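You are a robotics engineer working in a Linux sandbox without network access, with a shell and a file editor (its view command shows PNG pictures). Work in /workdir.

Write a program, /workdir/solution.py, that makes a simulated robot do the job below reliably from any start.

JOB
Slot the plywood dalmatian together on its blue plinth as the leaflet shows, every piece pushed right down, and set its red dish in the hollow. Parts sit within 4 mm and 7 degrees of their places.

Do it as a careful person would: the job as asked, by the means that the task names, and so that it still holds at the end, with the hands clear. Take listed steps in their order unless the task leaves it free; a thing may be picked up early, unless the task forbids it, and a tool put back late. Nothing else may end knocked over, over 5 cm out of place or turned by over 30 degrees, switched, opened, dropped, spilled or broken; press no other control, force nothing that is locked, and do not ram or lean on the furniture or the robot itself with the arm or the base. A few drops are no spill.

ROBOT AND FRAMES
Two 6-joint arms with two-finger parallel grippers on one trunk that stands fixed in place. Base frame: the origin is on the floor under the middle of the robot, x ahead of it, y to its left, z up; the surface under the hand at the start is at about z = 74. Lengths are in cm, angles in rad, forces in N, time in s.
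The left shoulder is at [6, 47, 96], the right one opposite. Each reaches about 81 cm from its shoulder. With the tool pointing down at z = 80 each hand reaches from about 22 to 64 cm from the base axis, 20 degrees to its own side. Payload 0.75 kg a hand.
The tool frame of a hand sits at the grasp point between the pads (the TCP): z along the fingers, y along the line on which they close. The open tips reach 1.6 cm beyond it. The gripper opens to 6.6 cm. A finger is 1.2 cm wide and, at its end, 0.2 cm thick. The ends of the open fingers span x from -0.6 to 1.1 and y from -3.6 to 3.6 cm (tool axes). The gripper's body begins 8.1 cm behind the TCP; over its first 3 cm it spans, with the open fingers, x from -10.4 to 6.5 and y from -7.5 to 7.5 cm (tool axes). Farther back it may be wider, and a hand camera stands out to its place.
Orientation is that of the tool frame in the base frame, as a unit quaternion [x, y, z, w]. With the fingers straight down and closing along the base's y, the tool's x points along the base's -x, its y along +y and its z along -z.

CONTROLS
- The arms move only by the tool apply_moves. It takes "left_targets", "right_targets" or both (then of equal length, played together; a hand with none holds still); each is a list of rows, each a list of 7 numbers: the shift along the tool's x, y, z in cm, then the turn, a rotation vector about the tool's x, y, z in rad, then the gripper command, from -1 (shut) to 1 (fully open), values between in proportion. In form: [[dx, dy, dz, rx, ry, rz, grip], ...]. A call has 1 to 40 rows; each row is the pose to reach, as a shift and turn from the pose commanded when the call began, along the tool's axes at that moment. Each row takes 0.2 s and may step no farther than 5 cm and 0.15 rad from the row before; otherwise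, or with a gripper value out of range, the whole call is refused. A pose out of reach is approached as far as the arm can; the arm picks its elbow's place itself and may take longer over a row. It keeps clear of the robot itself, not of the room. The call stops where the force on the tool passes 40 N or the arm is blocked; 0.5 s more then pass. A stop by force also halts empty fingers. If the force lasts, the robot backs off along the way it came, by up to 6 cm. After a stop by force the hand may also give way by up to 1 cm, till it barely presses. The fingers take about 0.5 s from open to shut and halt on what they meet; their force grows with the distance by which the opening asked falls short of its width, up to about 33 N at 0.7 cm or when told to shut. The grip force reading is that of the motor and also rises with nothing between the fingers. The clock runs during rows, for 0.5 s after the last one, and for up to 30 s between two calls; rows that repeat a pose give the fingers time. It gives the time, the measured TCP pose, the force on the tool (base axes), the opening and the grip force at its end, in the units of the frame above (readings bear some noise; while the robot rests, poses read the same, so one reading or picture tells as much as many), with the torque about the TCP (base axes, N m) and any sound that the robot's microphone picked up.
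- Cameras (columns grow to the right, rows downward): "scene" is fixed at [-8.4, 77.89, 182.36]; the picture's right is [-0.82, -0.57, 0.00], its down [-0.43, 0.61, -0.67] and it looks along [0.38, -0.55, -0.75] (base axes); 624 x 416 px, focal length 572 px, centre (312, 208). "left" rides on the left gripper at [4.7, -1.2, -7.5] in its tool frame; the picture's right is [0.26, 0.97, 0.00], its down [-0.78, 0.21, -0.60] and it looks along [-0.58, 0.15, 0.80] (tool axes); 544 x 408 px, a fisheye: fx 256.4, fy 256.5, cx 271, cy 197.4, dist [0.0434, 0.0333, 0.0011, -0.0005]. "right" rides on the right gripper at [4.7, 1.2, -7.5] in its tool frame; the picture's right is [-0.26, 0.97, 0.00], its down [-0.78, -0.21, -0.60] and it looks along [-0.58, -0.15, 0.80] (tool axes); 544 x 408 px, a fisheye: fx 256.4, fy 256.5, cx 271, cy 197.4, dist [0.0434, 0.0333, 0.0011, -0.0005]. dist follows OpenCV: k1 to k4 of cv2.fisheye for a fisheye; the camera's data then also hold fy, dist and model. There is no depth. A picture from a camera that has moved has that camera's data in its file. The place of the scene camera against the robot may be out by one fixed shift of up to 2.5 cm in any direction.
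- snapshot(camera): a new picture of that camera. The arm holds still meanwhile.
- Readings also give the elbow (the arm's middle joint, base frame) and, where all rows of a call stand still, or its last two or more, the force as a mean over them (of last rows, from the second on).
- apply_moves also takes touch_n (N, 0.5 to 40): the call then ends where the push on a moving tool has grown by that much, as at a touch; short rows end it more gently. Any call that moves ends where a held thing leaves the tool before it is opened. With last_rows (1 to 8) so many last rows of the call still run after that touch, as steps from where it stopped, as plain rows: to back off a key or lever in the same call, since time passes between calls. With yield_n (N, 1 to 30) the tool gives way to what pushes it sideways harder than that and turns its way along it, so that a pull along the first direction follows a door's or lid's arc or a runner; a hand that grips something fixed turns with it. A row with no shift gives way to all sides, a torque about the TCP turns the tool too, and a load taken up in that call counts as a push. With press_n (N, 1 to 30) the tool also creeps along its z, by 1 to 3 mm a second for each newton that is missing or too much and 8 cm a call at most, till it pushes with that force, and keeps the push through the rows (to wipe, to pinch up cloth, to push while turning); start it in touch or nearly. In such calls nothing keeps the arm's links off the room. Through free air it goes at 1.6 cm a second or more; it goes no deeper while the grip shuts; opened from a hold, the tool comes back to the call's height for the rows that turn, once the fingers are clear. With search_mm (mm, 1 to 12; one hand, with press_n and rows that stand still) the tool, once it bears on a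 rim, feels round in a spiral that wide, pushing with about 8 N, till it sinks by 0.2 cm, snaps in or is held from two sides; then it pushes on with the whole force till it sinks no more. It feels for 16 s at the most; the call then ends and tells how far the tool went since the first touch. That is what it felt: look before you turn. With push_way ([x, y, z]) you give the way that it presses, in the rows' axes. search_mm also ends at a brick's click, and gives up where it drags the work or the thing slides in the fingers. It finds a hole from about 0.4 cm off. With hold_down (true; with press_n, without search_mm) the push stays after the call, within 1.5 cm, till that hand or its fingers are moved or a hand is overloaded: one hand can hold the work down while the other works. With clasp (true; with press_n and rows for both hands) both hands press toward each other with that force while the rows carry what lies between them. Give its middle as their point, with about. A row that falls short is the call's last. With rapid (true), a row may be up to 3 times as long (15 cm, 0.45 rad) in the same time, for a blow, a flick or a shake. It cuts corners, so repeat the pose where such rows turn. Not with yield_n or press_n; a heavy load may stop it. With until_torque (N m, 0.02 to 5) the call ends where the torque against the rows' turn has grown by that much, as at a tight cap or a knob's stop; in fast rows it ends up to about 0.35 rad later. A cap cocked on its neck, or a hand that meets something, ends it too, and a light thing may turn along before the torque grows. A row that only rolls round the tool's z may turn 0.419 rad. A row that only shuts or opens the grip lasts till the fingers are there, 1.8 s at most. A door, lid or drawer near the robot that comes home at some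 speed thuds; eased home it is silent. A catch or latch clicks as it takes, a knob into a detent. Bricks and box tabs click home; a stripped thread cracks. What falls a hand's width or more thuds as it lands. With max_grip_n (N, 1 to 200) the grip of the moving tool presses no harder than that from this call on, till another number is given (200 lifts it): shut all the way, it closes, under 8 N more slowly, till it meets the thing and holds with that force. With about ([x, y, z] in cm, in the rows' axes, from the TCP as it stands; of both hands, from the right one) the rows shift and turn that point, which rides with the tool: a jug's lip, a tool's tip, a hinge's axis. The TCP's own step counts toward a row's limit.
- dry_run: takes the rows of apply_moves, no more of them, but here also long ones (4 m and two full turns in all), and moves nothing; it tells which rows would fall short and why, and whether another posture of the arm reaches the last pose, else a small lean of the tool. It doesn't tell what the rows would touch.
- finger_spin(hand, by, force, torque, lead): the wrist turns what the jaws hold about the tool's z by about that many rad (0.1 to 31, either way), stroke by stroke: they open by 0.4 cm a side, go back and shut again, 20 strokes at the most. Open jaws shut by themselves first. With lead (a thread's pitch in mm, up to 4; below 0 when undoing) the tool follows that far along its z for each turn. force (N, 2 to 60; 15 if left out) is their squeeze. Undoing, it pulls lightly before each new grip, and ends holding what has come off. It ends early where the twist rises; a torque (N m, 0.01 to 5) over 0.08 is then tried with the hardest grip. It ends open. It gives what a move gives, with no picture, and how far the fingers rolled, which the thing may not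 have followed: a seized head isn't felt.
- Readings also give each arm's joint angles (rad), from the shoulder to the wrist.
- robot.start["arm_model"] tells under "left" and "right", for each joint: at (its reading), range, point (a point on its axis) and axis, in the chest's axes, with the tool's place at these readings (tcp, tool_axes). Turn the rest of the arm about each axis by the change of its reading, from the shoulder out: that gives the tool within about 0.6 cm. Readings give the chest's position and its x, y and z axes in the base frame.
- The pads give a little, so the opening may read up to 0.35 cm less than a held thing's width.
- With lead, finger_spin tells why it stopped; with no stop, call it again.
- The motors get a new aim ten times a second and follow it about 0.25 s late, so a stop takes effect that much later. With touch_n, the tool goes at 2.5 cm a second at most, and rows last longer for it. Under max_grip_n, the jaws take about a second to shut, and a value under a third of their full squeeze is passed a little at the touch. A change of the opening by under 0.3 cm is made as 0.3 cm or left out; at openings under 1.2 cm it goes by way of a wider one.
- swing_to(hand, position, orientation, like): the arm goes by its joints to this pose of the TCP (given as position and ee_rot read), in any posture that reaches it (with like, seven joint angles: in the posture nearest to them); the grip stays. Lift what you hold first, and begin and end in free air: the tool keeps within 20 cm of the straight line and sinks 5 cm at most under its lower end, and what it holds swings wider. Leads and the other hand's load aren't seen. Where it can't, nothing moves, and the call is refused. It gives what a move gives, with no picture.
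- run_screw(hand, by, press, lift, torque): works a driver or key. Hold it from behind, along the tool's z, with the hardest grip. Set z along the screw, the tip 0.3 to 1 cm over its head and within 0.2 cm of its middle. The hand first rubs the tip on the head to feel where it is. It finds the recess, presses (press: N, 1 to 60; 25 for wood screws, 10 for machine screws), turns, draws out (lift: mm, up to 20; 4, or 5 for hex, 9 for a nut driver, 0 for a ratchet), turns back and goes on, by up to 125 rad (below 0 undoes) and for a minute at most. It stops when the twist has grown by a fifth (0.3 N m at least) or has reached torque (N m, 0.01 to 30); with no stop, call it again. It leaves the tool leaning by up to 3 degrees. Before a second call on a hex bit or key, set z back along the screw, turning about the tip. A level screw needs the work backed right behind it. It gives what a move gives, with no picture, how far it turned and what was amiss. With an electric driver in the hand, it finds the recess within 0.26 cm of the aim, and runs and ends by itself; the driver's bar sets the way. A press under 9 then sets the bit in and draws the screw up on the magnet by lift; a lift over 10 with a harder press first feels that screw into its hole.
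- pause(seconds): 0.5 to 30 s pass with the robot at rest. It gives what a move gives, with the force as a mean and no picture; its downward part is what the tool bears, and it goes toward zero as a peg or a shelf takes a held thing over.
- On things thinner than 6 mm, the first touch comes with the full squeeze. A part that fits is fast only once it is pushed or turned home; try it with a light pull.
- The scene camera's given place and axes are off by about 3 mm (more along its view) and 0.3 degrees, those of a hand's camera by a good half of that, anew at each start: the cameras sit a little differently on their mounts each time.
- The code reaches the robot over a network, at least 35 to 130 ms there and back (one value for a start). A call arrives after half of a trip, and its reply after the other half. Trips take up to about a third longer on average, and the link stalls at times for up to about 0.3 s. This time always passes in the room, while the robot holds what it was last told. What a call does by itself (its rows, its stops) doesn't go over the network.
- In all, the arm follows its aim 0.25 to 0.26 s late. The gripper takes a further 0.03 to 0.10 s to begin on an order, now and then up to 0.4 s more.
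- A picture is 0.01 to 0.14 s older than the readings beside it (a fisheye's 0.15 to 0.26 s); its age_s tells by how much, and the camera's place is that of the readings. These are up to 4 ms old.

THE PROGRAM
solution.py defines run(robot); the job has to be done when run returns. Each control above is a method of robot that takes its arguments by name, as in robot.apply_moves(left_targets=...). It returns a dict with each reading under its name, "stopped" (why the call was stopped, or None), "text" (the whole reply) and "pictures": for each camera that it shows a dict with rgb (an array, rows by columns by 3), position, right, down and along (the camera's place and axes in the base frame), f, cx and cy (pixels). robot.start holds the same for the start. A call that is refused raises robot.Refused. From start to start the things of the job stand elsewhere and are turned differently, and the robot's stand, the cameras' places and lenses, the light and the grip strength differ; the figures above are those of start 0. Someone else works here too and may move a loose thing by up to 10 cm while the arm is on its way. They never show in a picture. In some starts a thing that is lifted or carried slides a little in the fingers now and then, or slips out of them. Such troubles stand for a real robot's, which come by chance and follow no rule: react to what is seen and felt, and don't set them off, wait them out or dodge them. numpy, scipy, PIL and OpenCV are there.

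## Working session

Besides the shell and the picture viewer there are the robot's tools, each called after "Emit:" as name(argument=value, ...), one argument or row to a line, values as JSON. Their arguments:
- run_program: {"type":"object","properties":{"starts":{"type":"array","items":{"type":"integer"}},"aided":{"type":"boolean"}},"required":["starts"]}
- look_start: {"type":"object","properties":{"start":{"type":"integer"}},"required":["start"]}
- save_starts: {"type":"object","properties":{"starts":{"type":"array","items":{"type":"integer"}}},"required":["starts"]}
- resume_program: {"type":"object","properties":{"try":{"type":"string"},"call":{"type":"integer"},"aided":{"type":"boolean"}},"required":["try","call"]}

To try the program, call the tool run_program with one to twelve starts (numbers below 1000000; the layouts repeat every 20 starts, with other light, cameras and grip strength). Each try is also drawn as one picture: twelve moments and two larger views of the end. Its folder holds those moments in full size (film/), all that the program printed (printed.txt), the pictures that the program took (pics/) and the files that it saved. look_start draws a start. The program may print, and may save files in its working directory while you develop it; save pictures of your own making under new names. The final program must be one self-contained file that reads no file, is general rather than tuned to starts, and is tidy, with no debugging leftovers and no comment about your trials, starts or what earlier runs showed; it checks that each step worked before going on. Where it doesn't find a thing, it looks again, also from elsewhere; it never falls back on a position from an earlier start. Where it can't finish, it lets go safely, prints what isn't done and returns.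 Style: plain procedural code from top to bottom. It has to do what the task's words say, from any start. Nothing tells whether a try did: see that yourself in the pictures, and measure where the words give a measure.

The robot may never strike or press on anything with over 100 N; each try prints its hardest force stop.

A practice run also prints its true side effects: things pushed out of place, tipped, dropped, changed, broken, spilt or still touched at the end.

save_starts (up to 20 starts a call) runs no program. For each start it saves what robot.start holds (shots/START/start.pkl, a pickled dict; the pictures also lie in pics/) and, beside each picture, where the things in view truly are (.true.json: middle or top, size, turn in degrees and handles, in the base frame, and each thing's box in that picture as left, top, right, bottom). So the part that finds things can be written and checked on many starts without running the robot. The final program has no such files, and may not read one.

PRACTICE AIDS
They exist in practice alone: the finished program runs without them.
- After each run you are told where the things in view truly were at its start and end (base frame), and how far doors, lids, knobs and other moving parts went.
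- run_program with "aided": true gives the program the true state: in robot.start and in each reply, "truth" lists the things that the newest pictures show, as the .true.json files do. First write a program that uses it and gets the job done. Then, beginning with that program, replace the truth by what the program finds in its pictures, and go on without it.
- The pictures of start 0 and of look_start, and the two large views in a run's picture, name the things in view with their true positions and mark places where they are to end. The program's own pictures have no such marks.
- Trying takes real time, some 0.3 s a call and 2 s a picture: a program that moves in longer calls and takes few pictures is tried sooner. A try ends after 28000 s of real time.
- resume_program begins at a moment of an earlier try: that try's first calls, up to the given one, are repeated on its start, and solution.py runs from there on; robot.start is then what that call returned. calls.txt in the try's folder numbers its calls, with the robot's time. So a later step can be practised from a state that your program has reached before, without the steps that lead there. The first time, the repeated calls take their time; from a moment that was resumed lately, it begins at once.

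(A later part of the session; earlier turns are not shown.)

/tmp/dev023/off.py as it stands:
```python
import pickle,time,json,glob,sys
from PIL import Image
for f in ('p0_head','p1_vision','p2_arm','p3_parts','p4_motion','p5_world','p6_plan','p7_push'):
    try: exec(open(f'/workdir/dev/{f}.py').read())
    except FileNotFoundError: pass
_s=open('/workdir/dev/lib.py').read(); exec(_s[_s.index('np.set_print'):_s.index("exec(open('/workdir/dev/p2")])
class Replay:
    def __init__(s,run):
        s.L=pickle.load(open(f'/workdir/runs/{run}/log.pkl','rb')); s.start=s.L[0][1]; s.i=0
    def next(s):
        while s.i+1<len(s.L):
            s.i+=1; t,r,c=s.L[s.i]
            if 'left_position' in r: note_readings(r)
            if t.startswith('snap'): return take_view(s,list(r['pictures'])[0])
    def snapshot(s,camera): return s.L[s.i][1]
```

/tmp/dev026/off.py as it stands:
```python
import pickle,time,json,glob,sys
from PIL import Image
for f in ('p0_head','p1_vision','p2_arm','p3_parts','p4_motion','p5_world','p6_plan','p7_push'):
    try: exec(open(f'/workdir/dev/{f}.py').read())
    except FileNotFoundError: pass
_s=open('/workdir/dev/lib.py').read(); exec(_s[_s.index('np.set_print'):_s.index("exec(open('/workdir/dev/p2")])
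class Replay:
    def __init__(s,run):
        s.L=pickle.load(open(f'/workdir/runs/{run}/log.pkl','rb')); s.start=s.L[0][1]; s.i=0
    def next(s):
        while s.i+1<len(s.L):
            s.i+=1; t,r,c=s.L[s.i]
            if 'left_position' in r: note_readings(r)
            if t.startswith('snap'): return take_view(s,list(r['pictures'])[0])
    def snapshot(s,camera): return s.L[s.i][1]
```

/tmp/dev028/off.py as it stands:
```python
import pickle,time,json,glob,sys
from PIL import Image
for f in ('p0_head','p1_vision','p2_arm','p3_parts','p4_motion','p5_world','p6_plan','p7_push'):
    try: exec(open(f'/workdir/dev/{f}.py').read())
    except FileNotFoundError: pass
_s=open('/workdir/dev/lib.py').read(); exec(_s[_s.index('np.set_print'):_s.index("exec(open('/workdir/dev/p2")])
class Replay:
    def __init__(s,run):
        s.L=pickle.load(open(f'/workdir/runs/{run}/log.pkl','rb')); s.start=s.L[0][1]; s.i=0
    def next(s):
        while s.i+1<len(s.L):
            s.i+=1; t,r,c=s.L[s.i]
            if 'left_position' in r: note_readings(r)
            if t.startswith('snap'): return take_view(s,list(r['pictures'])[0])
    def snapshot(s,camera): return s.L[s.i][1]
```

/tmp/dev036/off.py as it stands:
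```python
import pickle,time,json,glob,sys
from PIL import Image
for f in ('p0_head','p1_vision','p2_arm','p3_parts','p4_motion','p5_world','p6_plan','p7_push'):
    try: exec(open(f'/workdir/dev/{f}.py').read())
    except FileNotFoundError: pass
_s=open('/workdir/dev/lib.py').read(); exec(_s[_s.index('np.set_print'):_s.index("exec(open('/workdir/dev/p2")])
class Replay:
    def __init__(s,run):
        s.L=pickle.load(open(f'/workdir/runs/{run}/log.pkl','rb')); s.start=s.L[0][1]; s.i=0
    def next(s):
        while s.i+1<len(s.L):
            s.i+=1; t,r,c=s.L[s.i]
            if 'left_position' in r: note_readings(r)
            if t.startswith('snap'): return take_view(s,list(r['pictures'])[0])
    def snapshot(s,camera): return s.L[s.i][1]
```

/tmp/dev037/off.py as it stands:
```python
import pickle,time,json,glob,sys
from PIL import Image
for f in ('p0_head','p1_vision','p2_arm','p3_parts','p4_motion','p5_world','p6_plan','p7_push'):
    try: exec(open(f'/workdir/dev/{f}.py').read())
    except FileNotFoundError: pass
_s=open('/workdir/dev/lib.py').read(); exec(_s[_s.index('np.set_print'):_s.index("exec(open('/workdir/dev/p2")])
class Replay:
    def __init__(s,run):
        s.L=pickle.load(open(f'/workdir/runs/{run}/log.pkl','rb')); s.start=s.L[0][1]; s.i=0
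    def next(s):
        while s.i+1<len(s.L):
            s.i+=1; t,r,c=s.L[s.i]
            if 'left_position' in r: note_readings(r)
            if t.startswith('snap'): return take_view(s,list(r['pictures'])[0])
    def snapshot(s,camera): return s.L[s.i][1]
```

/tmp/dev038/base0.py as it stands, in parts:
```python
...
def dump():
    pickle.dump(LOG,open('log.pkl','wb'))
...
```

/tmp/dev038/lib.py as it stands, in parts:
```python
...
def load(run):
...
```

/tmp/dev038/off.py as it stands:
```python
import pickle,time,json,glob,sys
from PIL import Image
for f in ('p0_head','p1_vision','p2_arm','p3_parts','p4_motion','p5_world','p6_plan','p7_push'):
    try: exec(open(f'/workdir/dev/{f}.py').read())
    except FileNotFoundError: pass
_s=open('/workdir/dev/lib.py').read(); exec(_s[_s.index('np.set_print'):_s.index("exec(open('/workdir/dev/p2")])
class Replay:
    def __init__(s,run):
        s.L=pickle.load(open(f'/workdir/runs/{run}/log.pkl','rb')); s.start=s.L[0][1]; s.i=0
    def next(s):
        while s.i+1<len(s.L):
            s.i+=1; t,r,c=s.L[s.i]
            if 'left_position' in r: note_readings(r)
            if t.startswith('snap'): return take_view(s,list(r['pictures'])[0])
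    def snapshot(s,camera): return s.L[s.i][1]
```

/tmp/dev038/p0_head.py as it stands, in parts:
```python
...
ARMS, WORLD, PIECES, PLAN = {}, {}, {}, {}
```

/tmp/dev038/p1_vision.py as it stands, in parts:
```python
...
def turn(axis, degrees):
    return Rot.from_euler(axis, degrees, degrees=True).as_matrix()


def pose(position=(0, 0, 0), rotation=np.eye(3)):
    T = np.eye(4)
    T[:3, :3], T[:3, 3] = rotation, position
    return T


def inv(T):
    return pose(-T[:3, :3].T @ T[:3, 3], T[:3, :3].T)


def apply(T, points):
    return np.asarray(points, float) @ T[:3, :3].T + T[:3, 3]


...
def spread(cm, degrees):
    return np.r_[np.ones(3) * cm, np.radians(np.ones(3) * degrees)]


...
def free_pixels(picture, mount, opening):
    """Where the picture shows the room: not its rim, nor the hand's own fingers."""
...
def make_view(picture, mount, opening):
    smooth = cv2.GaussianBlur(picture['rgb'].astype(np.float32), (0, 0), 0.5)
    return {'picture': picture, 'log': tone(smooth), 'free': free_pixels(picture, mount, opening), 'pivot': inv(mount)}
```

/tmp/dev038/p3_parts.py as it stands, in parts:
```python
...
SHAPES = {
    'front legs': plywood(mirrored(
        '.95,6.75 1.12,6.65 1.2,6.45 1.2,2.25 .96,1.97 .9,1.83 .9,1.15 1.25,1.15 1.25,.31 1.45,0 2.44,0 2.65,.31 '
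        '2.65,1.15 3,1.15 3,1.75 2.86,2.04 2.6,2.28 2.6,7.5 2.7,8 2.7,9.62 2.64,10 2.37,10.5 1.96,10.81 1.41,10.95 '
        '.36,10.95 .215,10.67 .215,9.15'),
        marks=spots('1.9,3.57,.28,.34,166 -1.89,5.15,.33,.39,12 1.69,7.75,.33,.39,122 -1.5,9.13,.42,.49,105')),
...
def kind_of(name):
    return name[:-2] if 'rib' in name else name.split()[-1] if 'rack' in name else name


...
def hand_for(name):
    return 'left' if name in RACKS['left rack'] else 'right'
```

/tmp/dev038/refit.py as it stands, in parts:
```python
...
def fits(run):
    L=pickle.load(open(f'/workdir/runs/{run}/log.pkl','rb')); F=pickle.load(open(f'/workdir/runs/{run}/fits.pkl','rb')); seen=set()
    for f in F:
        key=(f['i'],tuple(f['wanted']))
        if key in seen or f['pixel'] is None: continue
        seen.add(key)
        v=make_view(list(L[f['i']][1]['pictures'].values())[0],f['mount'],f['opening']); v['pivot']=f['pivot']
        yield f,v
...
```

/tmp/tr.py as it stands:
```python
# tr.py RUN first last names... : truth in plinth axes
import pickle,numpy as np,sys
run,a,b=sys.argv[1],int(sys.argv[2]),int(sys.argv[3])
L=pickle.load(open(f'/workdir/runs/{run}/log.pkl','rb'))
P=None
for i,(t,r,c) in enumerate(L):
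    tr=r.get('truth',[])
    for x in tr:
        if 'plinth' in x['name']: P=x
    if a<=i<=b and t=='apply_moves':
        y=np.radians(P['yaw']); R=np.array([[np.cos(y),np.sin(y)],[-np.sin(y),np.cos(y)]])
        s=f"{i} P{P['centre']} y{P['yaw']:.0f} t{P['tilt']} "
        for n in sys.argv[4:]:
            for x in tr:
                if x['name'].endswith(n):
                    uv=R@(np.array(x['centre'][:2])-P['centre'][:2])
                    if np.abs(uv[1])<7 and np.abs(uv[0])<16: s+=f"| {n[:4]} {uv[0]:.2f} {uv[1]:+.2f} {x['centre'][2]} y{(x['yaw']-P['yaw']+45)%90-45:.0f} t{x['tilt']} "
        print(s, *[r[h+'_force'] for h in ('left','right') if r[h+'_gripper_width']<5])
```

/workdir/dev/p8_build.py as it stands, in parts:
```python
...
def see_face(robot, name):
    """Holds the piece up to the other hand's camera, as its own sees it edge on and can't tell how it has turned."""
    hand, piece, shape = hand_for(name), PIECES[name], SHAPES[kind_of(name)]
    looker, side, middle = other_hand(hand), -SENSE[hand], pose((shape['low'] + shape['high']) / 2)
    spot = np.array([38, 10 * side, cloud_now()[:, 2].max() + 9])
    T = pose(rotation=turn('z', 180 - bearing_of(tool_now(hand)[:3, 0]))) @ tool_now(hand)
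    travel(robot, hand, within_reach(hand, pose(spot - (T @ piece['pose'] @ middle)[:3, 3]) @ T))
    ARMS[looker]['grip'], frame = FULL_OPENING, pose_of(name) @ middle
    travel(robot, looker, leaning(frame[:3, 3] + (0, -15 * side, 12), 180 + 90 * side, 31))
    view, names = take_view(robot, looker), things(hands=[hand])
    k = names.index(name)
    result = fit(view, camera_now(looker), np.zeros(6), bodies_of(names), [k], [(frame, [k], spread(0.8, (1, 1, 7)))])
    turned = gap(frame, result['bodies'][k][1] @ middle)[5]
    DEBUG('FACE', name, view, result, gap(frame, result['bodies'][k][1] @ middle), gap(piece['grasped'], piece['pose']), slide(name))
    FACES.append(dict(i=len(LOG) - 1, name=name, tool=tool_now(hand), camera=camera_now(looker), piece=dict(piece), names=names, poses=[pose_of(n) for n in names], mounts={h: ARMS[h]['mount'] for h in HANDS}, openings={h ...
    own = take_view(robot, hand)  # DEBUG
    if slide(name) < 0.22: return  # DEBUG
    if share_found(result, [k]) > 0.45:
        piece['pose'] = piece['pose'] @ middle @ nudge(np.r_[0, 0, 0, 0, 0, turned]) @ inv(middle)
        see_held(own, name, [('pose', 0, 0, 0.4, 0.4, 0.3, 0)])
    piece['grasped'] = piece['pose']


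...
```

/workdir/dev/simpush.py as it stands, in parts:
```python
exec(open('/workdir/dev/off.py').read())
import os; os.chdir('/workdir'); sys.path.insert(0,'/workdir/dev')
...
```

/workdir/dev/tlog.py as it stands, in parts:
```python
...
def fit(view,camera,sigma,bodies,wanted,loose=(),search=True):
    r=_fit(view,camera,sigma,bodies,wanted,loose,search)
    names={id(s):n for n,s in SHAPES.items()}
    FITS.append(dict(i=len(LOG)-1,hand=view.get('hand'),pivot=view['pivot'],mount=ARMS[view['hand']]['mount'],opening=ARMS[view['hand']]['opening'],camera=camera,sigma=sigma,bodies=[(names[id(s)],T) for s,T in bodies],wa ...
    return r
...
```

View /tmp/x.png

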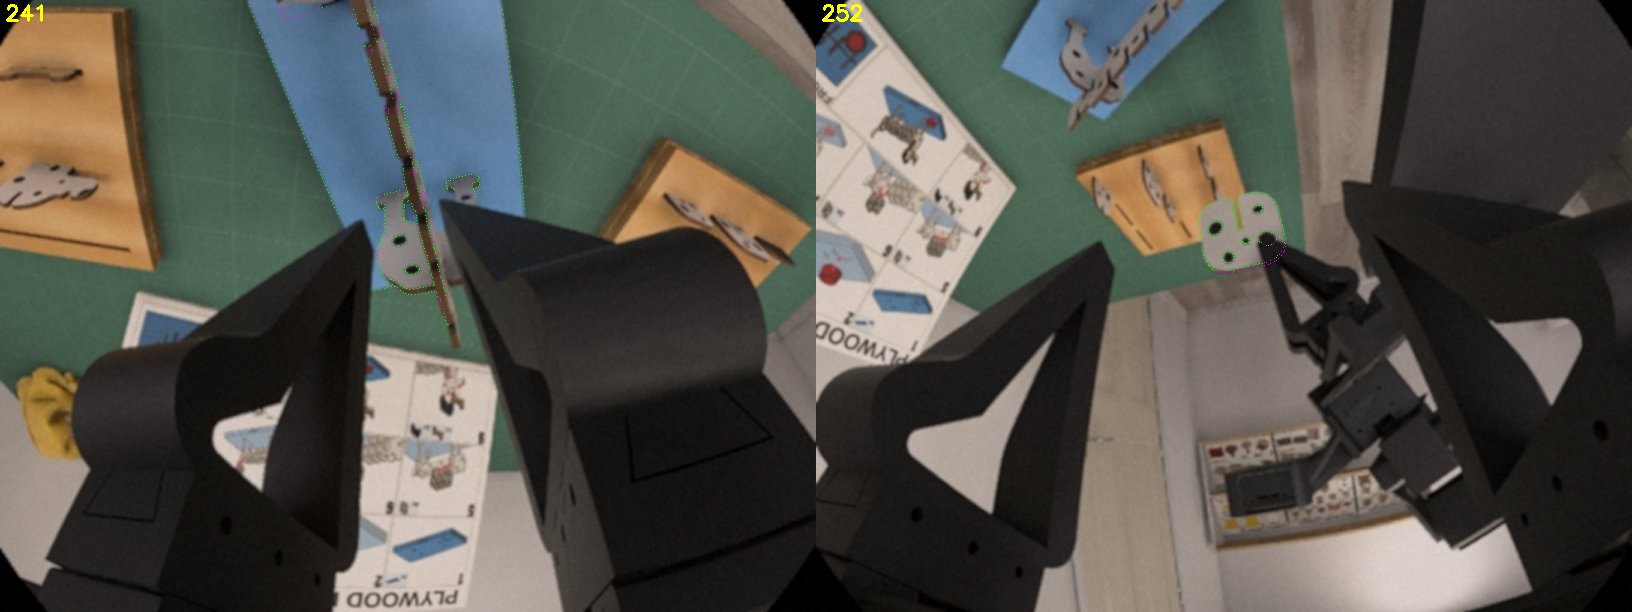

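```bash
cd /workdir; cat > /tmp/fb.py <<'E'
exec(open('/workdir/dev/off.py').read())
def DEBUG(*a): pass
rows=[]; items=[]
for run in sorted(glob.glob('/workdir/runs/039_*')):
    L=pickle.load(open(run+'/log.pkl','rb')); F=pickle.load(open(run+'/faces.pkl','rb'))
    for f in F:
        name=f['name']; hand=hand_for(name); looker='right' if hand=='left' else 'left'
        r=L[f['i']][1]; pic=r['pictures'][looker]; k=f['names'].index(name); sh=SHAPES[kind_of(name)]; mid=pose((sh['low']+sh['high'])/2)
        c=(f['poses'][k]@mid)[:3,3]
        t=min(r['truth'],key=lambda x:np.linalg.norm(np.array(x['centre'])-c))
        items.append(dict(f,run=run[-3:],pic=pic,truth=t,looker=looker,hand=hand,own=L[f['i']+1][1]['pictures'][hand]))
pickle.dump(items,open('/tmp/faces.pkl','wb'))
print(items[0]['truth'])
E
python3 /tmp/fb.py; cat > /tmp/fb2.py <<'E'
exec(open('/workdir/dev/off.py').read())
def DEBUG(*a): pass
items=pickle.load(open('/tmp/faces.pkl','rb'))
def tilt(T): return np.degrees(np.arcsin(T[2,0]))*np.sign(T[0,0])
for f in sorted(items,key=lambda f:f['name']):
    name=f['name']; k=f['names'].index(name); sh=SHAPES[kind_of(name)]; mid=pose((sh['low']+sh['high'])/2)
    WORLD.update(front=f['world'][0],back=f['world'][1])
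    bodies=[(SHAPES[kind_of(n)],T) for n,T in zip(f['names'],f['poses'])]; frame=f['poses'][k]@mid; out=[]
    for mask in (0,1):
        view=make_view(f['pic'],f['mounts'][f['looker']],f['openings'][f['looker']])
        if mask: view['free']&=free_pixels(f['pic'],inv(f['tool'])@f['camera'],0.4)
        r=fit(view,f['camera'],np.zeros(6),bodies,[k],[(frame,[k],spread(0.8,(1,1,7)))]); T=r['bodies'][k][1]
        out.append(f"{tilt(T):+5.1f} [{r['hits'][k]/max(r['count'][k],1):.2f}]")
    print(f['run'],f['i'],name.ljust(12),'true',f['truth']['tilt'],f"prior {tilt(frame):+5.1f}",*out,f"outofplane {np.degrees(frame[2,2]):+.1f}",int(np.sign(T[0,0])),np.array(f['truth']['centre'])-frame[:3,3])
E
python3 /tmp/fb2.py
```

```text
{'name': 'front legs', 'centre': [38.5, 10.1, 94.8], 'size': [6.0, 0.4, 11.0], 'yaw': 180.0, 'tilt': 1, 'foot_top_z': [89.3, 100.3]}
133 215 backbone     true 1 prior  +0.2  +0.6 [0.82]  +0.6 [0.89] outofplane +0.5 1 [ 0.39 -0.09 -0.05]
133 245 backbone     true 0 prior  -0.1  -0.0 [0.83]  +0.1 [0.87] outofplane +0.1 1 [ 0.24 -0.09  0.2 ]
141 183 backbone     true 1 prior  +0.1  +0.4 [0.84]  +0.4 [0.91] outofplane +0.7 1 [ 0.02  0.31 -0.13]
142 206 backbone     true 1 prior  +0.9  +1.4 [0.85]  +1.4 [0.91] outofplane +0.1 1 [-0.36 -0.48  0.08]
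147 211 backbone     true 1 prior  +0.6  +0.8 [0.80]  +0.9 [0.86] outofplane +0.3 1 [ 0.   -0.34 -0.03]
133 612 bone         true 1 prior  +0.5  +1.1 [0.69]  +1.0 [0.80] outofplane -0.1 -1 [ 0.23 -0.1  -0.02]
141 589 bone         true 2 prior  +1.1  -1.2 [0.63]  -1.4 [0.80] outofplane -0.5 -1 [ 0.04  0.37 -0.29]
141 598 bone         true 6 prior  -1.0  -5.5 [0.70]  -5.3 [0.76] outofplane +0.0 -1 [-0.01  0.4  -0.07]
142 681 bone         true 2 prior  +0.6  -1.0 [0.57]  -0.6 [0.64] outofplane +1.1 -1 [-0.31 -0.46  0.09]
147 609 bone         true 0 prior  +0.8  +1.1 [0.72]  +1.3 [0.83] outofplane -0.0 -1 [ 0.09 -0.48  0.07]
133 492 collar       true 3 prior  +1.5  +2.2 [0.81]  +2.2 [0.96] outofplane +1.1 -1 [ 0.18 -0.08 -0.08]
141 445 collar       true 2 prior  +1.3  -1.0 [0.81]  -1.1 [0.95] outofplane +1.3 -1 [-0.07  0.31 -0.6 ]
141 454 collar       true 4 prior  -0.8  -3.4 [0.83]  -3.5 [0.97] outofplane +0.3 -1 [-0.12  0.26  0.28]
141 463 collar       true 4 prior  -0.9  -3.6 [0.87]  -3.8 [0.98] outofplane +0.3 -1 [-0.03  0.34  0.13]
142 504 collar       true 1 prior  +1.1  -0.1 [0.80]  -0.1 [0.88] outofplane +0.8 -1 [-0.31 -0.52 -0.04]
142 515 collar       true 4 prior  -0.3  -3.5 [0.84]  -3.5 [0.94] outofplane +0.9 -1 [-0.17 -0.45 -0.16]
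147 460 collar       true 2 prior  +1.1  +0.6 [0.79]  +2.1 [0.92] outofplane -0.5 -1 [-0.05 -0.41  0.03]
133 642 ears         true 5 prior  -0.9  -4.3 [0.83]  -4.6 [0.86] outofplane +1.8 -1 [ 0.51 -0.05 -0.25]
133 651 ears         true 5 prior  -1.0  -4.6 [0.79]  -4.5 [0.85] outofplane -0.5 -1 [ 0.62 -0.26 -0.02]
141 630 ears         true 1 prior  +1.0  +0.9 [0.80]  +1.0 [0.88] outofplane -0.3 1 [-0.11  0.43  0.02]
141 639 ears         true 5 prior  -0.9  -5.2 [0.79]  -5.3 [0.90] outofplane +0.2 1 [-0.05  0.38  0.03]
142 715 ears         true 2 prior  +0.3  -0.0 [0.79]  +0.1 [0.89] outofplane +1.7 -1 [-0.34 -0.38  0.21]
147 653 ears         true 2 prior  +0.5  +0.2 [0.82]  +0.1 [0.87] outofplane +2.4 -1 [ 0.43 -0.32  0.03]
133 147 front legs   true 1 prior  +0.9  -0.1 [0.72]  -0.1 [0.85] outofplane +0.7 -1 [ 0.64 -0.01  0.02]
133 156 front legs   true 5 prior  -3.6  -4.7 [0.79]  -4.8 [0.88] outofplane -0.1 -1 [ 0.79 -0.07  0.16]
141 126 front legs   true 0 prior  -0.0  +0.3 [0.78]  +0.3 [0.96] outofplane +0.1 1 [-0.1   0.29 -0.05]
142 146 front legs   true 2 prior  -0.1  +0.2 [0.77]  +0.2 [0.92] outofplane +1.6 1 [-0.19 -0.44 -0.02]
147 123 front legs   true 1 prior  +0.5  -0.2 [0.68]  -0.4 [0.90] outofplane -1.0 1 [ 0.16 -0.4   0.06]
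147 132 front legs   true 4 prior  -1.0  -4.5 [0.67]  -4.6 [0.81] outofplane +0.8 1 [ 0.24 -0.43  0.03]
133 583 head         true 1 prior  +1.0  +1.3 [0.74]  +1.4 [0.84] outofplane +0.2 1 [ 0.23 -0.06  0.02]
141 559 head         true 1 prior  +0.4  +0.9 [0.74]  +0.5 [0.86] outofplane +0.4 1 [ 0.11  0.42 -0.06]
142 651 head         true 1 prior  +1.6  +1.0 [0.69]  +1.2 [0.92] outofplane +0.6 1 [-0.31 -0.52  0.14]
147 568 head         true 1 prior  +1.1  +1.7 [0.59]  +1.7 [0.70] outofplane +0.2 1 [ 0.04 -0.47  0.  ]
133 187 hind legs    true 1 prior  +0.1  -0.6 [0.81]  -0.5 [0.93] outofplane +0.8 -1 [0.6  0.   0.05]
141 155 hind legs    true 2 prior  +0.4  -0.3 [0.86]  -0.2 [0.95] outofplane +1.0 -1 [-0.17  0.31 -0.35]
142 172 hind legs    true 1 prior  +0.7  +1.2 [0.72]  +1.2 [0.89] outofplane +0.3 1 [-0.24 -0.45  0.01]
147 161 hind legs    true 1 prior  +0.5  +0.4 [0.70]  +0.5 [0.80] outofplane +0.2 -1 [ 0.25 -0.33  0.07]
147 170 hind legs    true 2 prior  -0.5  -2.0 [0.79]  -2.3 [0.79] outofplane +0.3 -1 [ 0.18 -0.3   0.27]
147 179 hind legs    true 1 prior  -0.0  -1.7 [0.76]  -1.7 [0.85] outofplane -0.1 -1 [ 0.27 -0.36  0.53]
133 292 large rib a  true 2 prior  +0.6  +0.9 [0.84]  +1.4 [0.91] outofplane +1.3 -1 [ 0.57 -0.01 -0.02]
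141 255 large rib a  true 0 prior  +1.2  -0.0 [0.91]  +0.0 [0.99] outofplane +0.6 1 [-0.23  0.38 -0.09]
142 252 large rib a  true 1 prior  +0.7  -0.3 [0.87]  -0.3 [0.94] outofplane +0.9 1 [-0.32 -0.34  0.04]
147 249 large rib a  true 3 prior  +2.0  -1.6 [0.76]  -1.3 [0.89] outofplane +0.9 -1 [ 0.16 -0.35 -0.06]
147 258 large rib a  true 6 prior  -2.9  -5.2 [0.82]  -4.8 [0.89] outofplane +0.4 -1 [ 0.36 -0.46  0.27]
133 328 large rib b  true 1 prior  +0.1  -1.0 [0.81]  +0.1 [0.80] outofplane -0.6 1 [ 0.54 -0.04 -0.  ]
141 295 large rib b  true 2 prior  +1.0  +1.9 [0.91]  +1.9 [1.00] outofplane +0.5 -1 [-0.11  0.38 -0.08]
142 325 large rib b  true 0 prior  +0.3  -0.2 [0.85]  +0.4 [0.93] outofplane +0.2 1 [-0.17 -0.44  0.17]
147 316 large rib b  true 2 prior  +0.6  +2.5 [0.82]  +2.6 [0.87] outofplane +1.2 -1 [ 0.33 -0.28  0.08]
133 366 large rib c  true 3 prior  +0.3  -1.9 [0.78]  -1.8 [0.86] outofplane +0.7 -1 [ 0.5  -0.01 -0.28]
133 375 large rib c  true 5 prior  -1.8  -3.5 [0.76]  -3.3 [0.84] outofplane -0.3 -1 [ 0.52 -0.16  0.08]
141 326 large rib c  true 2 prior  +0.6  +1.9 [0.90]  +1.9 [1.00] outofplane +0.3 -1 [-0.19  0.35  0.02]
142 365 large rib c  true 2 prior  +0.3  -2.0 [0.83]  -0.7 [0.86] outofplane -0.0 -1 [-0.28 -0.38 -0.09]
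142 374 large rib c  true 6 prior  -2.1  -5.8 [0.89]  -5.3 [0.93] outofplane +0.2 -1 [-0.37 -0.32  0.11]
147 350 large rib c  true 1 prior  +0.2  +0.7 [0.81]  +1.8 [0.86] outofplane +0.5 -1 [ 0.33 -0.29  0.07]
133 520 rump         true 0 prior  +0.4  -0.4 [0.87]  -0.4 [0.95] outofplane -0.6 1 [ 0.58 -0.11 -0.04]
141 493 rump         true 2 prior  +0.5  +0.4 [0.90]  +0.2 [0.97] outofplane +2.0 -1 [-0.12  0.44 -0.02]
142 549 rump         true 2 prior  +0.6  +0.8 [0.88]  +0.9 [0.93] outofplane +1.6 1 [-0.24 -0.28  0.26]
147 490 rump         true 8 prior  +0.1  -7.7 [0.85]  -7.9 [0.96] outofplane -0.4 1 [ 0.22 -0.4  -0.56]
147 499 rump         true 8 prior  -1.5  -8.2 [0.82]  -8.8 [0.88] outofplane -0.2 1 [ 0.29 -0.38  0.28]
133 415 small rib a  true 1 prior  -0.1  +1.3 [0.82]  +1.2 [0.91] outofplane +0.9 -1 [ 0.67 -0.02 -0.03]
141 382 small rib a  true 2 prior  +0.3  +1.8 [0.89]  +1.6 [0.97] outofplane +1.5 -1 [-0.23  0.43 -0.01]
142 434 small rib a  true 3 prior  +1.2  +3.5 [0.81]  +3.4 [0.88] outofplane +0.8 -1 [-0.21 -0.32  0.12]
147 385 small rib a  true 3 prior  +1.2  +3.5 [0.83]  +3.4 [0.89] outofplane +1.5 -1 [ 0.36 -0.29  0.06]
133 448 small rib b  true 1 prior  -0.6  +0.6 [0.88]  +0.5 [0.95] outofplane +0.6 -1 [ 0.52 -0.04  0.03]
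133 457 small rib b  true 3 prior  -0.5  -1.9 [0.87]  -1.8 [0.91] outofplane +0.0 -1 [ 0.55 -0.03  0.39]
141 413 small rib b  true 2 prior  +0.1  +1.4 [0.89]  +1.4 [0.97] outofplane +1.5 -1 [-0.23  0.37  0.02]
142 467 small rib b  true 1 prior  +1.0  +1.2 [0.82]  +1.3 [0.87] outofplane +0.5 1 [-0.28 -0.36  0.11]
147 416 small rib b  true 2 prior  +1.8  +2.8 [0.86]  +2.9 [0.95] outofplane +0.7 -1 [ 0.23 -0.36  0.29]
147 427 small rib b  true 1 prior  -0.9  -0.1 [0.87]  +0.0 [0.95] outofplane -0.0 -1 [ 0.31 -0.38  0.15]
133 552 tail         true 0 prior  +0.2  +8.4 [0.14]  +0.3 [0.80] outofplane +0.2 1 [ 0.25  0.02 -0.01]
141 524 tail         true 0 prior  +0.1  +0.0 [0.65]  -0.3 [0.95] outofplane -0.1 1 [ 0.12  0.36 -0.12]
142 614 tail         true 2 prior  +1.0  +1.5 [0.59]  +2.0 [0.97] outofplane +1.4 1 [-0.34 -0.52  0.17]
147 531 tail         true 2 prior  +1.1  +3.8 [0.61]  +1.4 [0.88] outofplane +0.1 1 [ 0.11 -0.53 -0.13]
```

```bash
cd /workdir; cat > /tmp/ps.py <<'E'
import pickle,glob,numpy as np
for run in sorted(glob.glob('/workdir/runs/038_*')+glob.glob('/workdir/runs/039_*')):
    F=pickle.load(open(run+'/fits.pkl','rb')); rows=[]
    for f in F:
        n=[f['bodies'][k][0] for k in f['wanted']]
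        if n[0]=='plinth' and 'backbone' in n and f['pixel'] is not None:
            k=f['wanted'][0]; rows.append((f['i'],f['hits'][k]/max(f['count'][k],1),f['count'][k],f['hits'].sum()/f['count'].sum()))
    R=np.array(rows); R=R[(R[:,2]>35)&(R[:,3]>0.58)]
    print(run[14:],len(R),np.percentile(R[:,1],[5,50]).round(2),' '.join(f'{int(r[0])}:{r[1]:.2f}/{int(r[2])}' for r in R if r[1]<0.5)[:330])
E
python3 /tmp/ps.py
```

```text
038_start118 78 [0.62 0.92] 395:0.20/54 568:0.47/90
038_start125 65 [0.78 0.93] 
038_start133 66 [0.73 0.92] 
038_start136 65 [0.88 0.98] 
038_start139 77 [0.79 0.93] 
038_start140 57 [0.92 0.96] 
038_start141 81 [0.6  0.94] 235:0.43/60 525:0.37/109 559:0.37/107
038_start142 45 [0.03 0.92] 419:0.26/72 425:0.20/73 429:0.10/60 442:0.05/92 444:0.04/81 449:0.05/53 455:0.26/56 463:0.23/64 467:0.36/49 479:0.02/49 481:0.02/49 489:0.03/52 497:0.09/63 503:0.04/48 505:0.03/171 505:0.03/171 505:0.03/174
038_start144 70 [0.79 0.93] 
038_start145 76 [0.76 0.95] 
038_start146 52 [0.9  0.97] 
038_start147 98 [0.12 0.31] 461:0.37/51 466:0.28/56 471:0.28/58 478:0.38/60 486:0.31/55 493:0.23/52 501:0.29/63 508:0.31/55 526:0.15/126 532:0.05/137 595:0.13/132 595:0.15/131 597:0.19/42 608:0.04/192 608:0.03/191 658:0.13/133 658:0.15/133 660:0.33/37 662:0.31/42 662:0.29/42 674:0.29/41 679:0.31/42 689:0.36/38 697:0.15/64 697:0.24/65 700:0.24/46 715:0.08/1
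039_start133 74 [0.77 0.94] 
039_start141 74 [0.9  0.96] 
039_start142 87 [0.13 0.92] 264:0.47/107 266:0.13/115 266:0.11/112 266:0.11/115 268:0.25/111 293:0.49/128 293:0.49/129 293:0.47/127 300:0.07/52 302:0.06/58 309:0.15/82 309:0.27/81 314:0.41/48
039_start147 84 [0.8  0.92] 
```

```bash
cd /workdir; cat > /tmp/ad.py <<'E'
import os; os.environ['OMP_NUM_THREADS']='1'
exec(open('/workdir/dev/off.py').read())
from multiprocessing import Pool
cv2.setNumThreads(1)
def DEBUG(*a): pass
WORLD.update(front=20,back=70)
def one(job):
    run,idx=job; out=[]
    L=pickle.load(open(f'/workdir/runs/{run}/log.pkl','rb')); F=pickle.load(open(f'/workdir/runs/{run}/fits.pkl','rb'))
    for i in idx:
        f=[f for f in F if f['i']==i and f['bodies'][f['wanted'][0]][0]=='plinth'][0]
        r=L[i][1]; view=make_view(r['pictures'][f['hand']],f['mount'],f['opening']); bodies=[(SHAPES[n],T) for n,T in f['bodies']]
        k0=f['wanted'][0]; P=bodies[k0][1]; dog=[k for k in f['wanted'][1:] if f['bodies'][k][0]!='dish']
        res=fit(view,f['camera'],f['sigma'],bodies,f['wanted'],[(P@pose((0,0,3)),dog,np.r_[0.4,0.4,0.8,np.radians([2,4,2])])]+f['loose'],True)
        s=f"{run} {i} old {2*f['hits'].sum()-f['count'].sum():.0f} p{f['hits'][k0]/f['count'][k0]:.2f} new {2*res['hits'].sum()-res['count'].sum():.0f} p{res['hits'][k0]/max(1,res['count'][k0]):.2f}/{res['count'][k0]:.0f}"
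        for k in dog:
            if 'legs' in f['bodies'][k][0]:
                t=[x for x in r['truth'] if x['name']==f['bodies'][k][0]]; pl=[x for x in r['truth'] if 'plinth' in x['name']]
                c=apply(inv(P)@res['bodies'][k][1],(0,5.475,0))-(0,0,5.725)
                s+=f" | {f['bodies'][k][0][:4]} {c}"
                if t and pl:
                    y=np.radians(pl[0]['yaw']); v=turn('z',-pl[0]['yaw'])@(np.array(t[0]['centre'])-pl[0]['centre'])-(0,0,5.725); s+=f" true {v}"
        out.append(s)
    return out
jobs=[('038_start142',[419,425,429,442]),('038_start147',[454,461,466,471,508,526]),('038_start118',[395,568]),('038_start141',[235,525,559]),('039_start142',[264,266,268])]
F=pickle.load(open('/workdir/runs/038_start147/fits.pkl','rb')); print(sorted({f['i'] for f in F if 440<f['i']<470}))
jobs[1]=('038_start147',[i for i in sorted({f['i'] for f in F if f['bodies'][f['wanted'][0]][0]=='plinth'}) if 449<i<475 or i in (508,526)])
for o in Pool(2).map(one,jobs,1): print('\n'.join(o))
E
python3 /tmp/ad.py
```

```text
[443, 445, 447, 451, 454, 456, 461, 466]
038_start142 419 old -192 p0.94 new 1159 p0.97/85 | hind [6.93 0.16 0.91] true [6.95 0.17 1.07] | fron [-6.21  0.08  0.59] true [-6.26  0.03  0.37]
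038_start142 425 old -382 p0.18 new 1086 p0.69/97 | hind [ 7.26 -0.01  1.01] true [ 7.09 -0.08  1.28] | fron [-5.9  -0.04  1.18] true [-6.13 -0.22  1.28]
038_start142 429 old -693 p0.02 new 1265 p0.16/68 | hind [ 6.79  0.57 -0.13] true [7.04 0.46 1.17] | fron [-6.39  0.46 -0.14] true [-6.15  0.42  1.17]
038_start142 442 old -788 p0.78 new 1272 p0.92/121 | hind [6.99 0.61 1.06] true [7.04 0.46 1.17] | fron [-6.19  0.47  1.02] true [-6.15  0.42  1.17]
038_start147 456 old 215 p0.85 new 878 p0.98/63 | hind [6.68 0.09 0.08] true [7.07 0.11 0.07] | fron [-6.35  0.79  1.11] true [-6.18  1.01  1.17]
038_start147 461 old 762 p0.37 new 903 p0.85/55 | hind [ 6.92 -0.08 -0.2 ] true [ 7.11 -0.02 -0.03] | fron [-6.21  0.28  0.27] true [-6.09  0.97  1.17]
038_start147 466 old 788 p0.28 new 807 p0.56/61 | hind [ 6.72  0.11 -0.08] true [7.16 0.07 0.07] | fron [-6.42  0.22  0.03] true [-6.09  0.97  1.17]
038_start147 471 old 751 p0.28 new 774 p0.46/60 | hind [ 6.83 -0.04 -0.16] true [ 7.2  -0.06 -0.03] | fron [-6.33  0.39  0.01] true [-6.05  1.28  1.17]
038_start147 508 old 813 p0.31 new 929 p0.29/49 | hind [6.93 0.04 0.  ] true [ 7.24  0.03 -0.03] | fron [-6.23  0.24 -0.03] true [-5.96  1.69  1.17]
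038_start147 526 old 109 p0.16 new 674 p1.00/118 | hind [ 7.34  0.11 -0.21] true [ 7.24  0.03 -0.03] | fron [-5.73  1.46  0.8 ] true [-5.96  1.69  1.17]
038_start118 395 old 757 p0.20 new 906 p0.89/61 | hind [ 6.85 -0.21  0.18] true [ 6.92 -0.1   0.07] | fron [-6.24  0.08  0.13] true [-6.23 -0.06 -0.03]
038_start118 568 old 1403 p0.47 new 1454 p0.89/82 | hind [6.71 0.18 0.39] true [6.74 0.11 0.28] | fron [-6.38  0.07  0.05] true [-6.43 -0.04 -0.03]
038_start141 235 old 777 p0.43 new 855 p0.86/59 | hind [6.81 0.   0.01] true [ 6.73  0.02 -0.03] | fron [-6.38  0.34 -0.14] true [-6.43 -0.07 -0.03]
038_start141 525 old 1405 p0.37 new 1531 p0.89/113 | hind [6.7  0.26 0.37] true [6.75 0.11 0.07] | fron [-6.32  0.1   0.1 ] true [-6.41  0.02 -0.03]
038_start141 559 old 1260 p0.37 new 1396 p0.88/107 | hind [6.54 0.33 0.5 ] true [6.65 0.13 0.07] | fron [-6.4   0.14  0.12] true [-6.51  0.04 -0.03]
039_start142 264 old 702 p0.47 new 930 p0.89/108 | hind [6.34 0.24 0.63] true [ 6.59  0.01 -0.03] | fron [-6.73 -0.07  0.37] true [-6.76  0.09 -0.03]
039_start142 266 old 214 p0.13 new 488 p0.94/114 | hind [ 6.7  -0.03  0.83] true [ 6.59  0.01 -0.03] | fron [-6.48 -0.03  0.1 ] true [-6.76  0.09 -0.03]
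039_start142 268 old 423 p0.25 new 696 p0.55/127 | hind [6.34 0.13 0.04] true [ 6.59  0.01 -0.03] | fron [-6.62 -0.14 -0.05] true [-6.76  0.09 -0.03]
```

```bash
cd /workdir; for d in runs/036_* runs/037_* runs/038_*; do grep -B5 -E "^BESIDE" $d/debug.txt | grep -vE "refit" | sed "s|^|${d:5:3}${d:14} |" | sed 's/  */ /g' | cut -c1-150; done | head -80; grep -c "RECEIVER AMISS" runs/03[678]_*/debug.txt | grep -v ":0"
```

```text
037118 AMISS backbone #307 0.78 [0.3 0.08 0.34 0.05 3.74 0.02]
037118 AMISS large rib a #307 0.66 [-0.12 0.06 0.27 -0.38 0.89 -0.03]
037118 RECEIVER AMISS #307
037118 BESIDE
037118 --
037118 AMISS head #670 0.15 94.13
037118 RECEIVER AMISS #670
037118 BESIDE
037134 NOTE 140 stopped in row 2 (right hand): the force on the tool changed by as much as was asked; the commanded pose now lies on the row's line, a
037134 FELT 0.73 [-0.39 1.74 0.3 ]
037134 press [[-0.38 1.48 0.33 -0.4 1.45 0.34 -0.36 1.44 0.3 -0.35 1.47 0.28]] [-1.1, 6.4, 10.5]
037134 held #142 [105/148] 0.10 0.61 [ 0.1 -0.04 0.49 -3.19 0.9 0.11]
037134 dog #142 [104/121] [] [[-0.34 1.43 0.65 -0.36 1.38 0.64 -0.31 1.35 0.66 -0.28 1.41 0.67]] []
037134 BESIDE
037137 down 0.47 [[0.03 0.01 0.3 0.03 0.01 0.3 0.03 0.01 0.29 0.03 0.01 0.29]] [0.9, 1.0, 2.4]
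037137 down 0.00 [[ 0.07 -0.01 0.04 0.07 -0.01 0.04 0.07 -0.01 0.03 0.07 -0.01 0.03]] [0.6, -0.8, 5.1]
037137 press [[ 0.13 -0.08 -0.04 0.13 -0.08 -0.03 0.13 -0.08 -0.04 0.13 -0.08 -0.05]] [-4.5, -6.1, 11.3]
037137 held #164 [77/101] 0 0.76 [ 0.06 0.28 0.13 -0.21 0.41 0.18]
037137 CANNOT SET #164
037137 BESIDE
038118 down 0.75 [[ 0.11 -0.04 0.88 0.13 -0.04 0.86]] [1.0, -0.5, 3.3]
038118 down 0.00 [[ 0.28 -0.14 0.62 0.31 -0.14 0.65]] [0.3, 1.0, 11.1]
038118 press [[ 0.51 -0.44 0.59 0.57 -0.44 0.71]] [-0.3, 1.7, 13.7]
038118 held #169 [62/188] 0 0.33 False
038118 dog #169 [278/297] [] [[ 0.5 -0.44 0.58 0.56 -0.43 0.71]] []
038118 BESIDE
038147 down 0.85 [[-0.01 0.09 0.91]] [0.4, 1.9, 2.7]
038147 down 0.00 [[0.09 0.16 0.2 ]] [-1.2, 0.0, 4.5]
038147 press [[0.14 0.35 0.07]] [-1.6, 1.5, 9.8]
038147 held #727 [111/131] 0 0.85 [-0.07 0.05 -0.02 0.54 -0.45 -1.68]
038147 dog None #727
038147 BESIDE
038147 --
038147 down 0.85 [[0.08 0.06 0.92]] [0.2, -0.1, 1.2]
038147 down 0.00 [[0.04 0.14 0.21]] [-0.2, 0.0, 2.9]
038147 press [[0.04 0.52 0.05]] [-0.3, 2.3, 7.9]
038147 held #744 [107/128] 0 0.83 [-0.09 0.08 -0.01 0.35 -0.3 -2.02]
038147 dog None #744
038147 BESIDE
038147 --
038147 down 0.85 [[-0. 0.15 0.88]] [-0.3, 0.5, 2.0]
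038147 down 0.00 [[0.02 0.2 0.18]] [-0.2, 0.3, 3.9]
038147 press [[0.12 0.34 0.08]] [-2.3, 1.1, 7.3]
038147 held #759 [110/131] 0 0.84 [-0.13 0.1 -0.02 0.52 -0.41 -2.6 ]
038147 dog None #759
038147 BESIDE
runs/037_start118/debug.txt:4
runs/038_start118/debug.txt:1
runs/038_start141/debug.txt:2
```

```bash
cd /workdir; awk '/STRAIGHTEN hind/{f=1} f&&c++<24' runs/039_start142/debug.txt | cut -c1-170; python3 /tmp/tr.py 039_start142 296 318 backbone "front legs" "hind legs" | cut -c1-200; awk '/STRAIGHTEN hind/{f=1} f&&c++<12' runs/038_*/debug.txt | cut -c1-170;
```

```text
STRAIGHTEN hind legs [ 0.11  0.    0.24 -3.27 -1.09  6.28] 1.02 False [-0.59  9.49  0.  ]
at grip [-0.09 -0.18 -0.14  0.07 -0.19  0.07]
press [[ 0.53 -0.13  0.16  0.52 -0.13  0.22]] [-5.0, 7.8, 2.5]
  held #309 [75/138] 0.12 0.43 False
  dog #309 [446/558] [] [[0.44 0.29 1.76 0.53 0.29 1.84]] []
upright [[ 0.53 -1.07  2.1   0.53 -1.07  2.26]] 0.74
  held #311 [117/163] 0.18 0.54 [-0.19 -1.19  0.21 -0.33 -0.14 -0.87]
  dog #311 [516/626] [] [[ 0.21 -0.77  0.8   0.18 -0.74  1.32]] []
upright [[ 0.21 -0.77  0.8   0.18 -0.74  1.32]] 0.74
placed #314 [753/896] 0.93 [ 0.02 -0.02  0.03 -0.32  0.17 -0.22]
##### large rib a 314
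placed #316 [1147/1231] 0.86 [-0.04 -0.02 -0.03  0.18 -0.31 -0.14]
##### large rib b 316
===== large rib b (25, 14.6, array([-1.74,  5.74,  0.  ])) 647.00 317
rack #318 [513/583] 0.91 False
at grip [-0.06  0.05  0.13  0.08 -0.23 -0.03]
opening 0.29
  held #322 [65/67] 0 0.97 [-0.1  -0.05  0.   -0.01 -0.12 -0.67]
FACE large rib b #325 [143/166] [ 0.11  0.1   0.05 -0.2   0.07 -0.44] [-0.1  -0.05  0.   -0.01 -0.12 -0.67] 0.07
  held #329 [64/68] 0 0.93 [-0.13 -0.08  0.02 -0.09 -0.28 -0.91]
  dog #329 [1184/1246] [[ 0.07  0.12 -0.  ]] [[-0.03  0.08  7.3 ]] [0.98]
  held #331 [59/62] 0 0.95 [-0.12 -0.08  0.02 -0.06 -0.36 -0.95]
  dog #331 [1235/1295] [[ 0.09  0.1  -0.  ]] [[ 0.   -0.03  5.08]] [0.98]
settled 5.35 [[-0.07 -0.03  5.17]] 333
296 P[41.0, -0.7, 75.4] y30 t0 | back -1.53 -0.04 86.9 y0 t8 | fron -6.90 +0.06 81.2 y0 t6 | hind 6.59 +0.01 81.1 y0 t3  [-1.8, 4.5, -0.1]
297 P[41.0, -0.7, 75.4] y30 t0 | back -1.53 -0.04 86.9 y0 t8 | fron -6.90 +0.06 81.2 y0 t6 | hind 6.59 +0.01 81.1 y0 t2  [-1.5, 1.9, -0.1]
298 P[41.0, -0.7, 75.4] y30 t0 | back -1.53 -0.04 86.9 y0 t8 | fron -6.90 +0.06 81.2 y0 t6 | hind 6.59 +0.01 81.1 y0 t2  [-0.6, 1.4, -3.6]
299 P[41.0, -0.7, 75.4] y30 t0 | back -1.53 -0.04 86.9 y0 t8 | fron -6.90 +0.06 81.2 y0 t6 | hind 6.59 +0.01 81.1 y0 t2  [2.3, -1.1, 3.4]
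301 P[41.0, -0.7, 75.4] y30 t0 | back -1.53 -0.04 86.9 y0 t8 | fron -6.90 +0.06 81.2 y0 t6 | hind 6.59 +0.01 81.1 y0 t2  [-5.9, 6.2, -0.5]
303 P[41.0, -0.7, 75.4] y30 t0 | back -1.53 -0.04 86.9 y0 t8 | fron -6.90 +0.06 81.2 y0 t6 | hind 6.59 +0.01 81.1 y0 t2  [-5.8, 6.5, -0.9]
304 P[41.0, -0.7, 75.4] y30 t0 | back -1.53 -0.04 86.9 y0 t8 | fron -6.90 +0.06 81.2 y0 t6 | hind 6.59 +0.01 81.1 y0 t2  [1.0, -1.6, 2.8]
305 P[41.0, -0.7, 75.4] y30 t0 | back -1.53 -0.04 86.9 y0 t8 | fron -6.90 +0.06 81.2 y0 t6 | hind 6.59 +0.01 81.1 y0 t3  [1.1, -1.3, 2.7]
306 P[41.0, -0.7, 75.4] y30 t0 | back -1.53 -0.04 86.9 y0 t8 | fron -6.90 +0.06 81.2 y0 t6 | hind 6.50 +0.06 81.1 y0 t3  [4.6, -7.3, -1.3]
307 P[40.8, -0.8, 75.4] y30 t1 | back -1.43 +0.13 86.9 y0 t8 | fron -6.81 +0.01 81.2 y0 t4 | hind 6.41 +0.11 81.2 y0 t3  [2.4, -1.5, 0.0]
308 P[40.8, -0.8, 75.4] y30 t0 | back -1.06 -0.43 86.2 y-2 t3 | fron -6.77 -0.13 81.2 y0 t4 | hind 6.47 -0.39 81.3 y0 t5  [-5.0, 7.8, 2.5]
310 P[40.8, -0.8, 75.4] y30 t0 | back -0.49 -1.45 86.4 y-3 t9 | fron -6.44 -0.55 81.4 y-1 t7 | hind 6.71 -0.98 81.7 y0 t10  [-8.1, 9.8, 13.9]
312 P[40.8, -0.8, 75.4] y30 t0 | back -0.51 -1.09 86.3 y-3 t6 | fron -6.48 -0.42 81.3 y-1 t5 | hind 6.72 -0.76 81.5 y-1 t8  [-0.4, 1.4, 1.1]
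313 P[40.8, -0.8, 75.4] y30 t0 | back -0.45 +0.03 86.0 y0 t0 | fron -6.45 +0.03 81.1 y0 t0 | hind 6.76 -0.09 81.1 y0 t0  [0.3, 0.6, -1.8]
315 P[40.8, -0.8, 75.4] y30 t0 | back -0.45 +0.03 86.0 y0 t0 | fron -6.45 +0.03 81.1 y0 t0 | hind 6.76 -0.09 81.1 y0 t0  [0.7, -1.2, 1.5]
317 P[40.8, -0.8, 75.4] y30 t0 | back -0.45 +0.03 86.0 y0 t0 | fron -6.45 +0.03 81.1 y0 t0 | hind 6.76 -0.09 81.1 y0 t0  [1.4, -0.5, 2.1]
STRAIGHTEN hind legs [-0.01  0.    0.   -0.42  5.94 -0.07] 0.85 False False
FAILED hind legs plinth True
##### tail 697
NOTE 699 None ['right hand out of reach, approached as far as the arm can: row 37 (row 37: the arm is stretched; short by 0.9 cm and 0.0 rad)']
placed #700 [89/151] 0.75 [ 0.04  0.12 -0.02 -0.38 -2.48 -0.6 ]
##### head 700
===== head (25, 5.4, array([1.21, 5.39, 0.  ])) 1424.80 701
rack #703 None None None
FIND right rack [ 45.29 -27.98 251.48]
FOUND #705 [ 45.48 -27.94 251.52]
rack #707 [404/433] 0.94 False
at grip [ 0.04 -0.01 -0.07 -0.09  0.1  -0.34]
```

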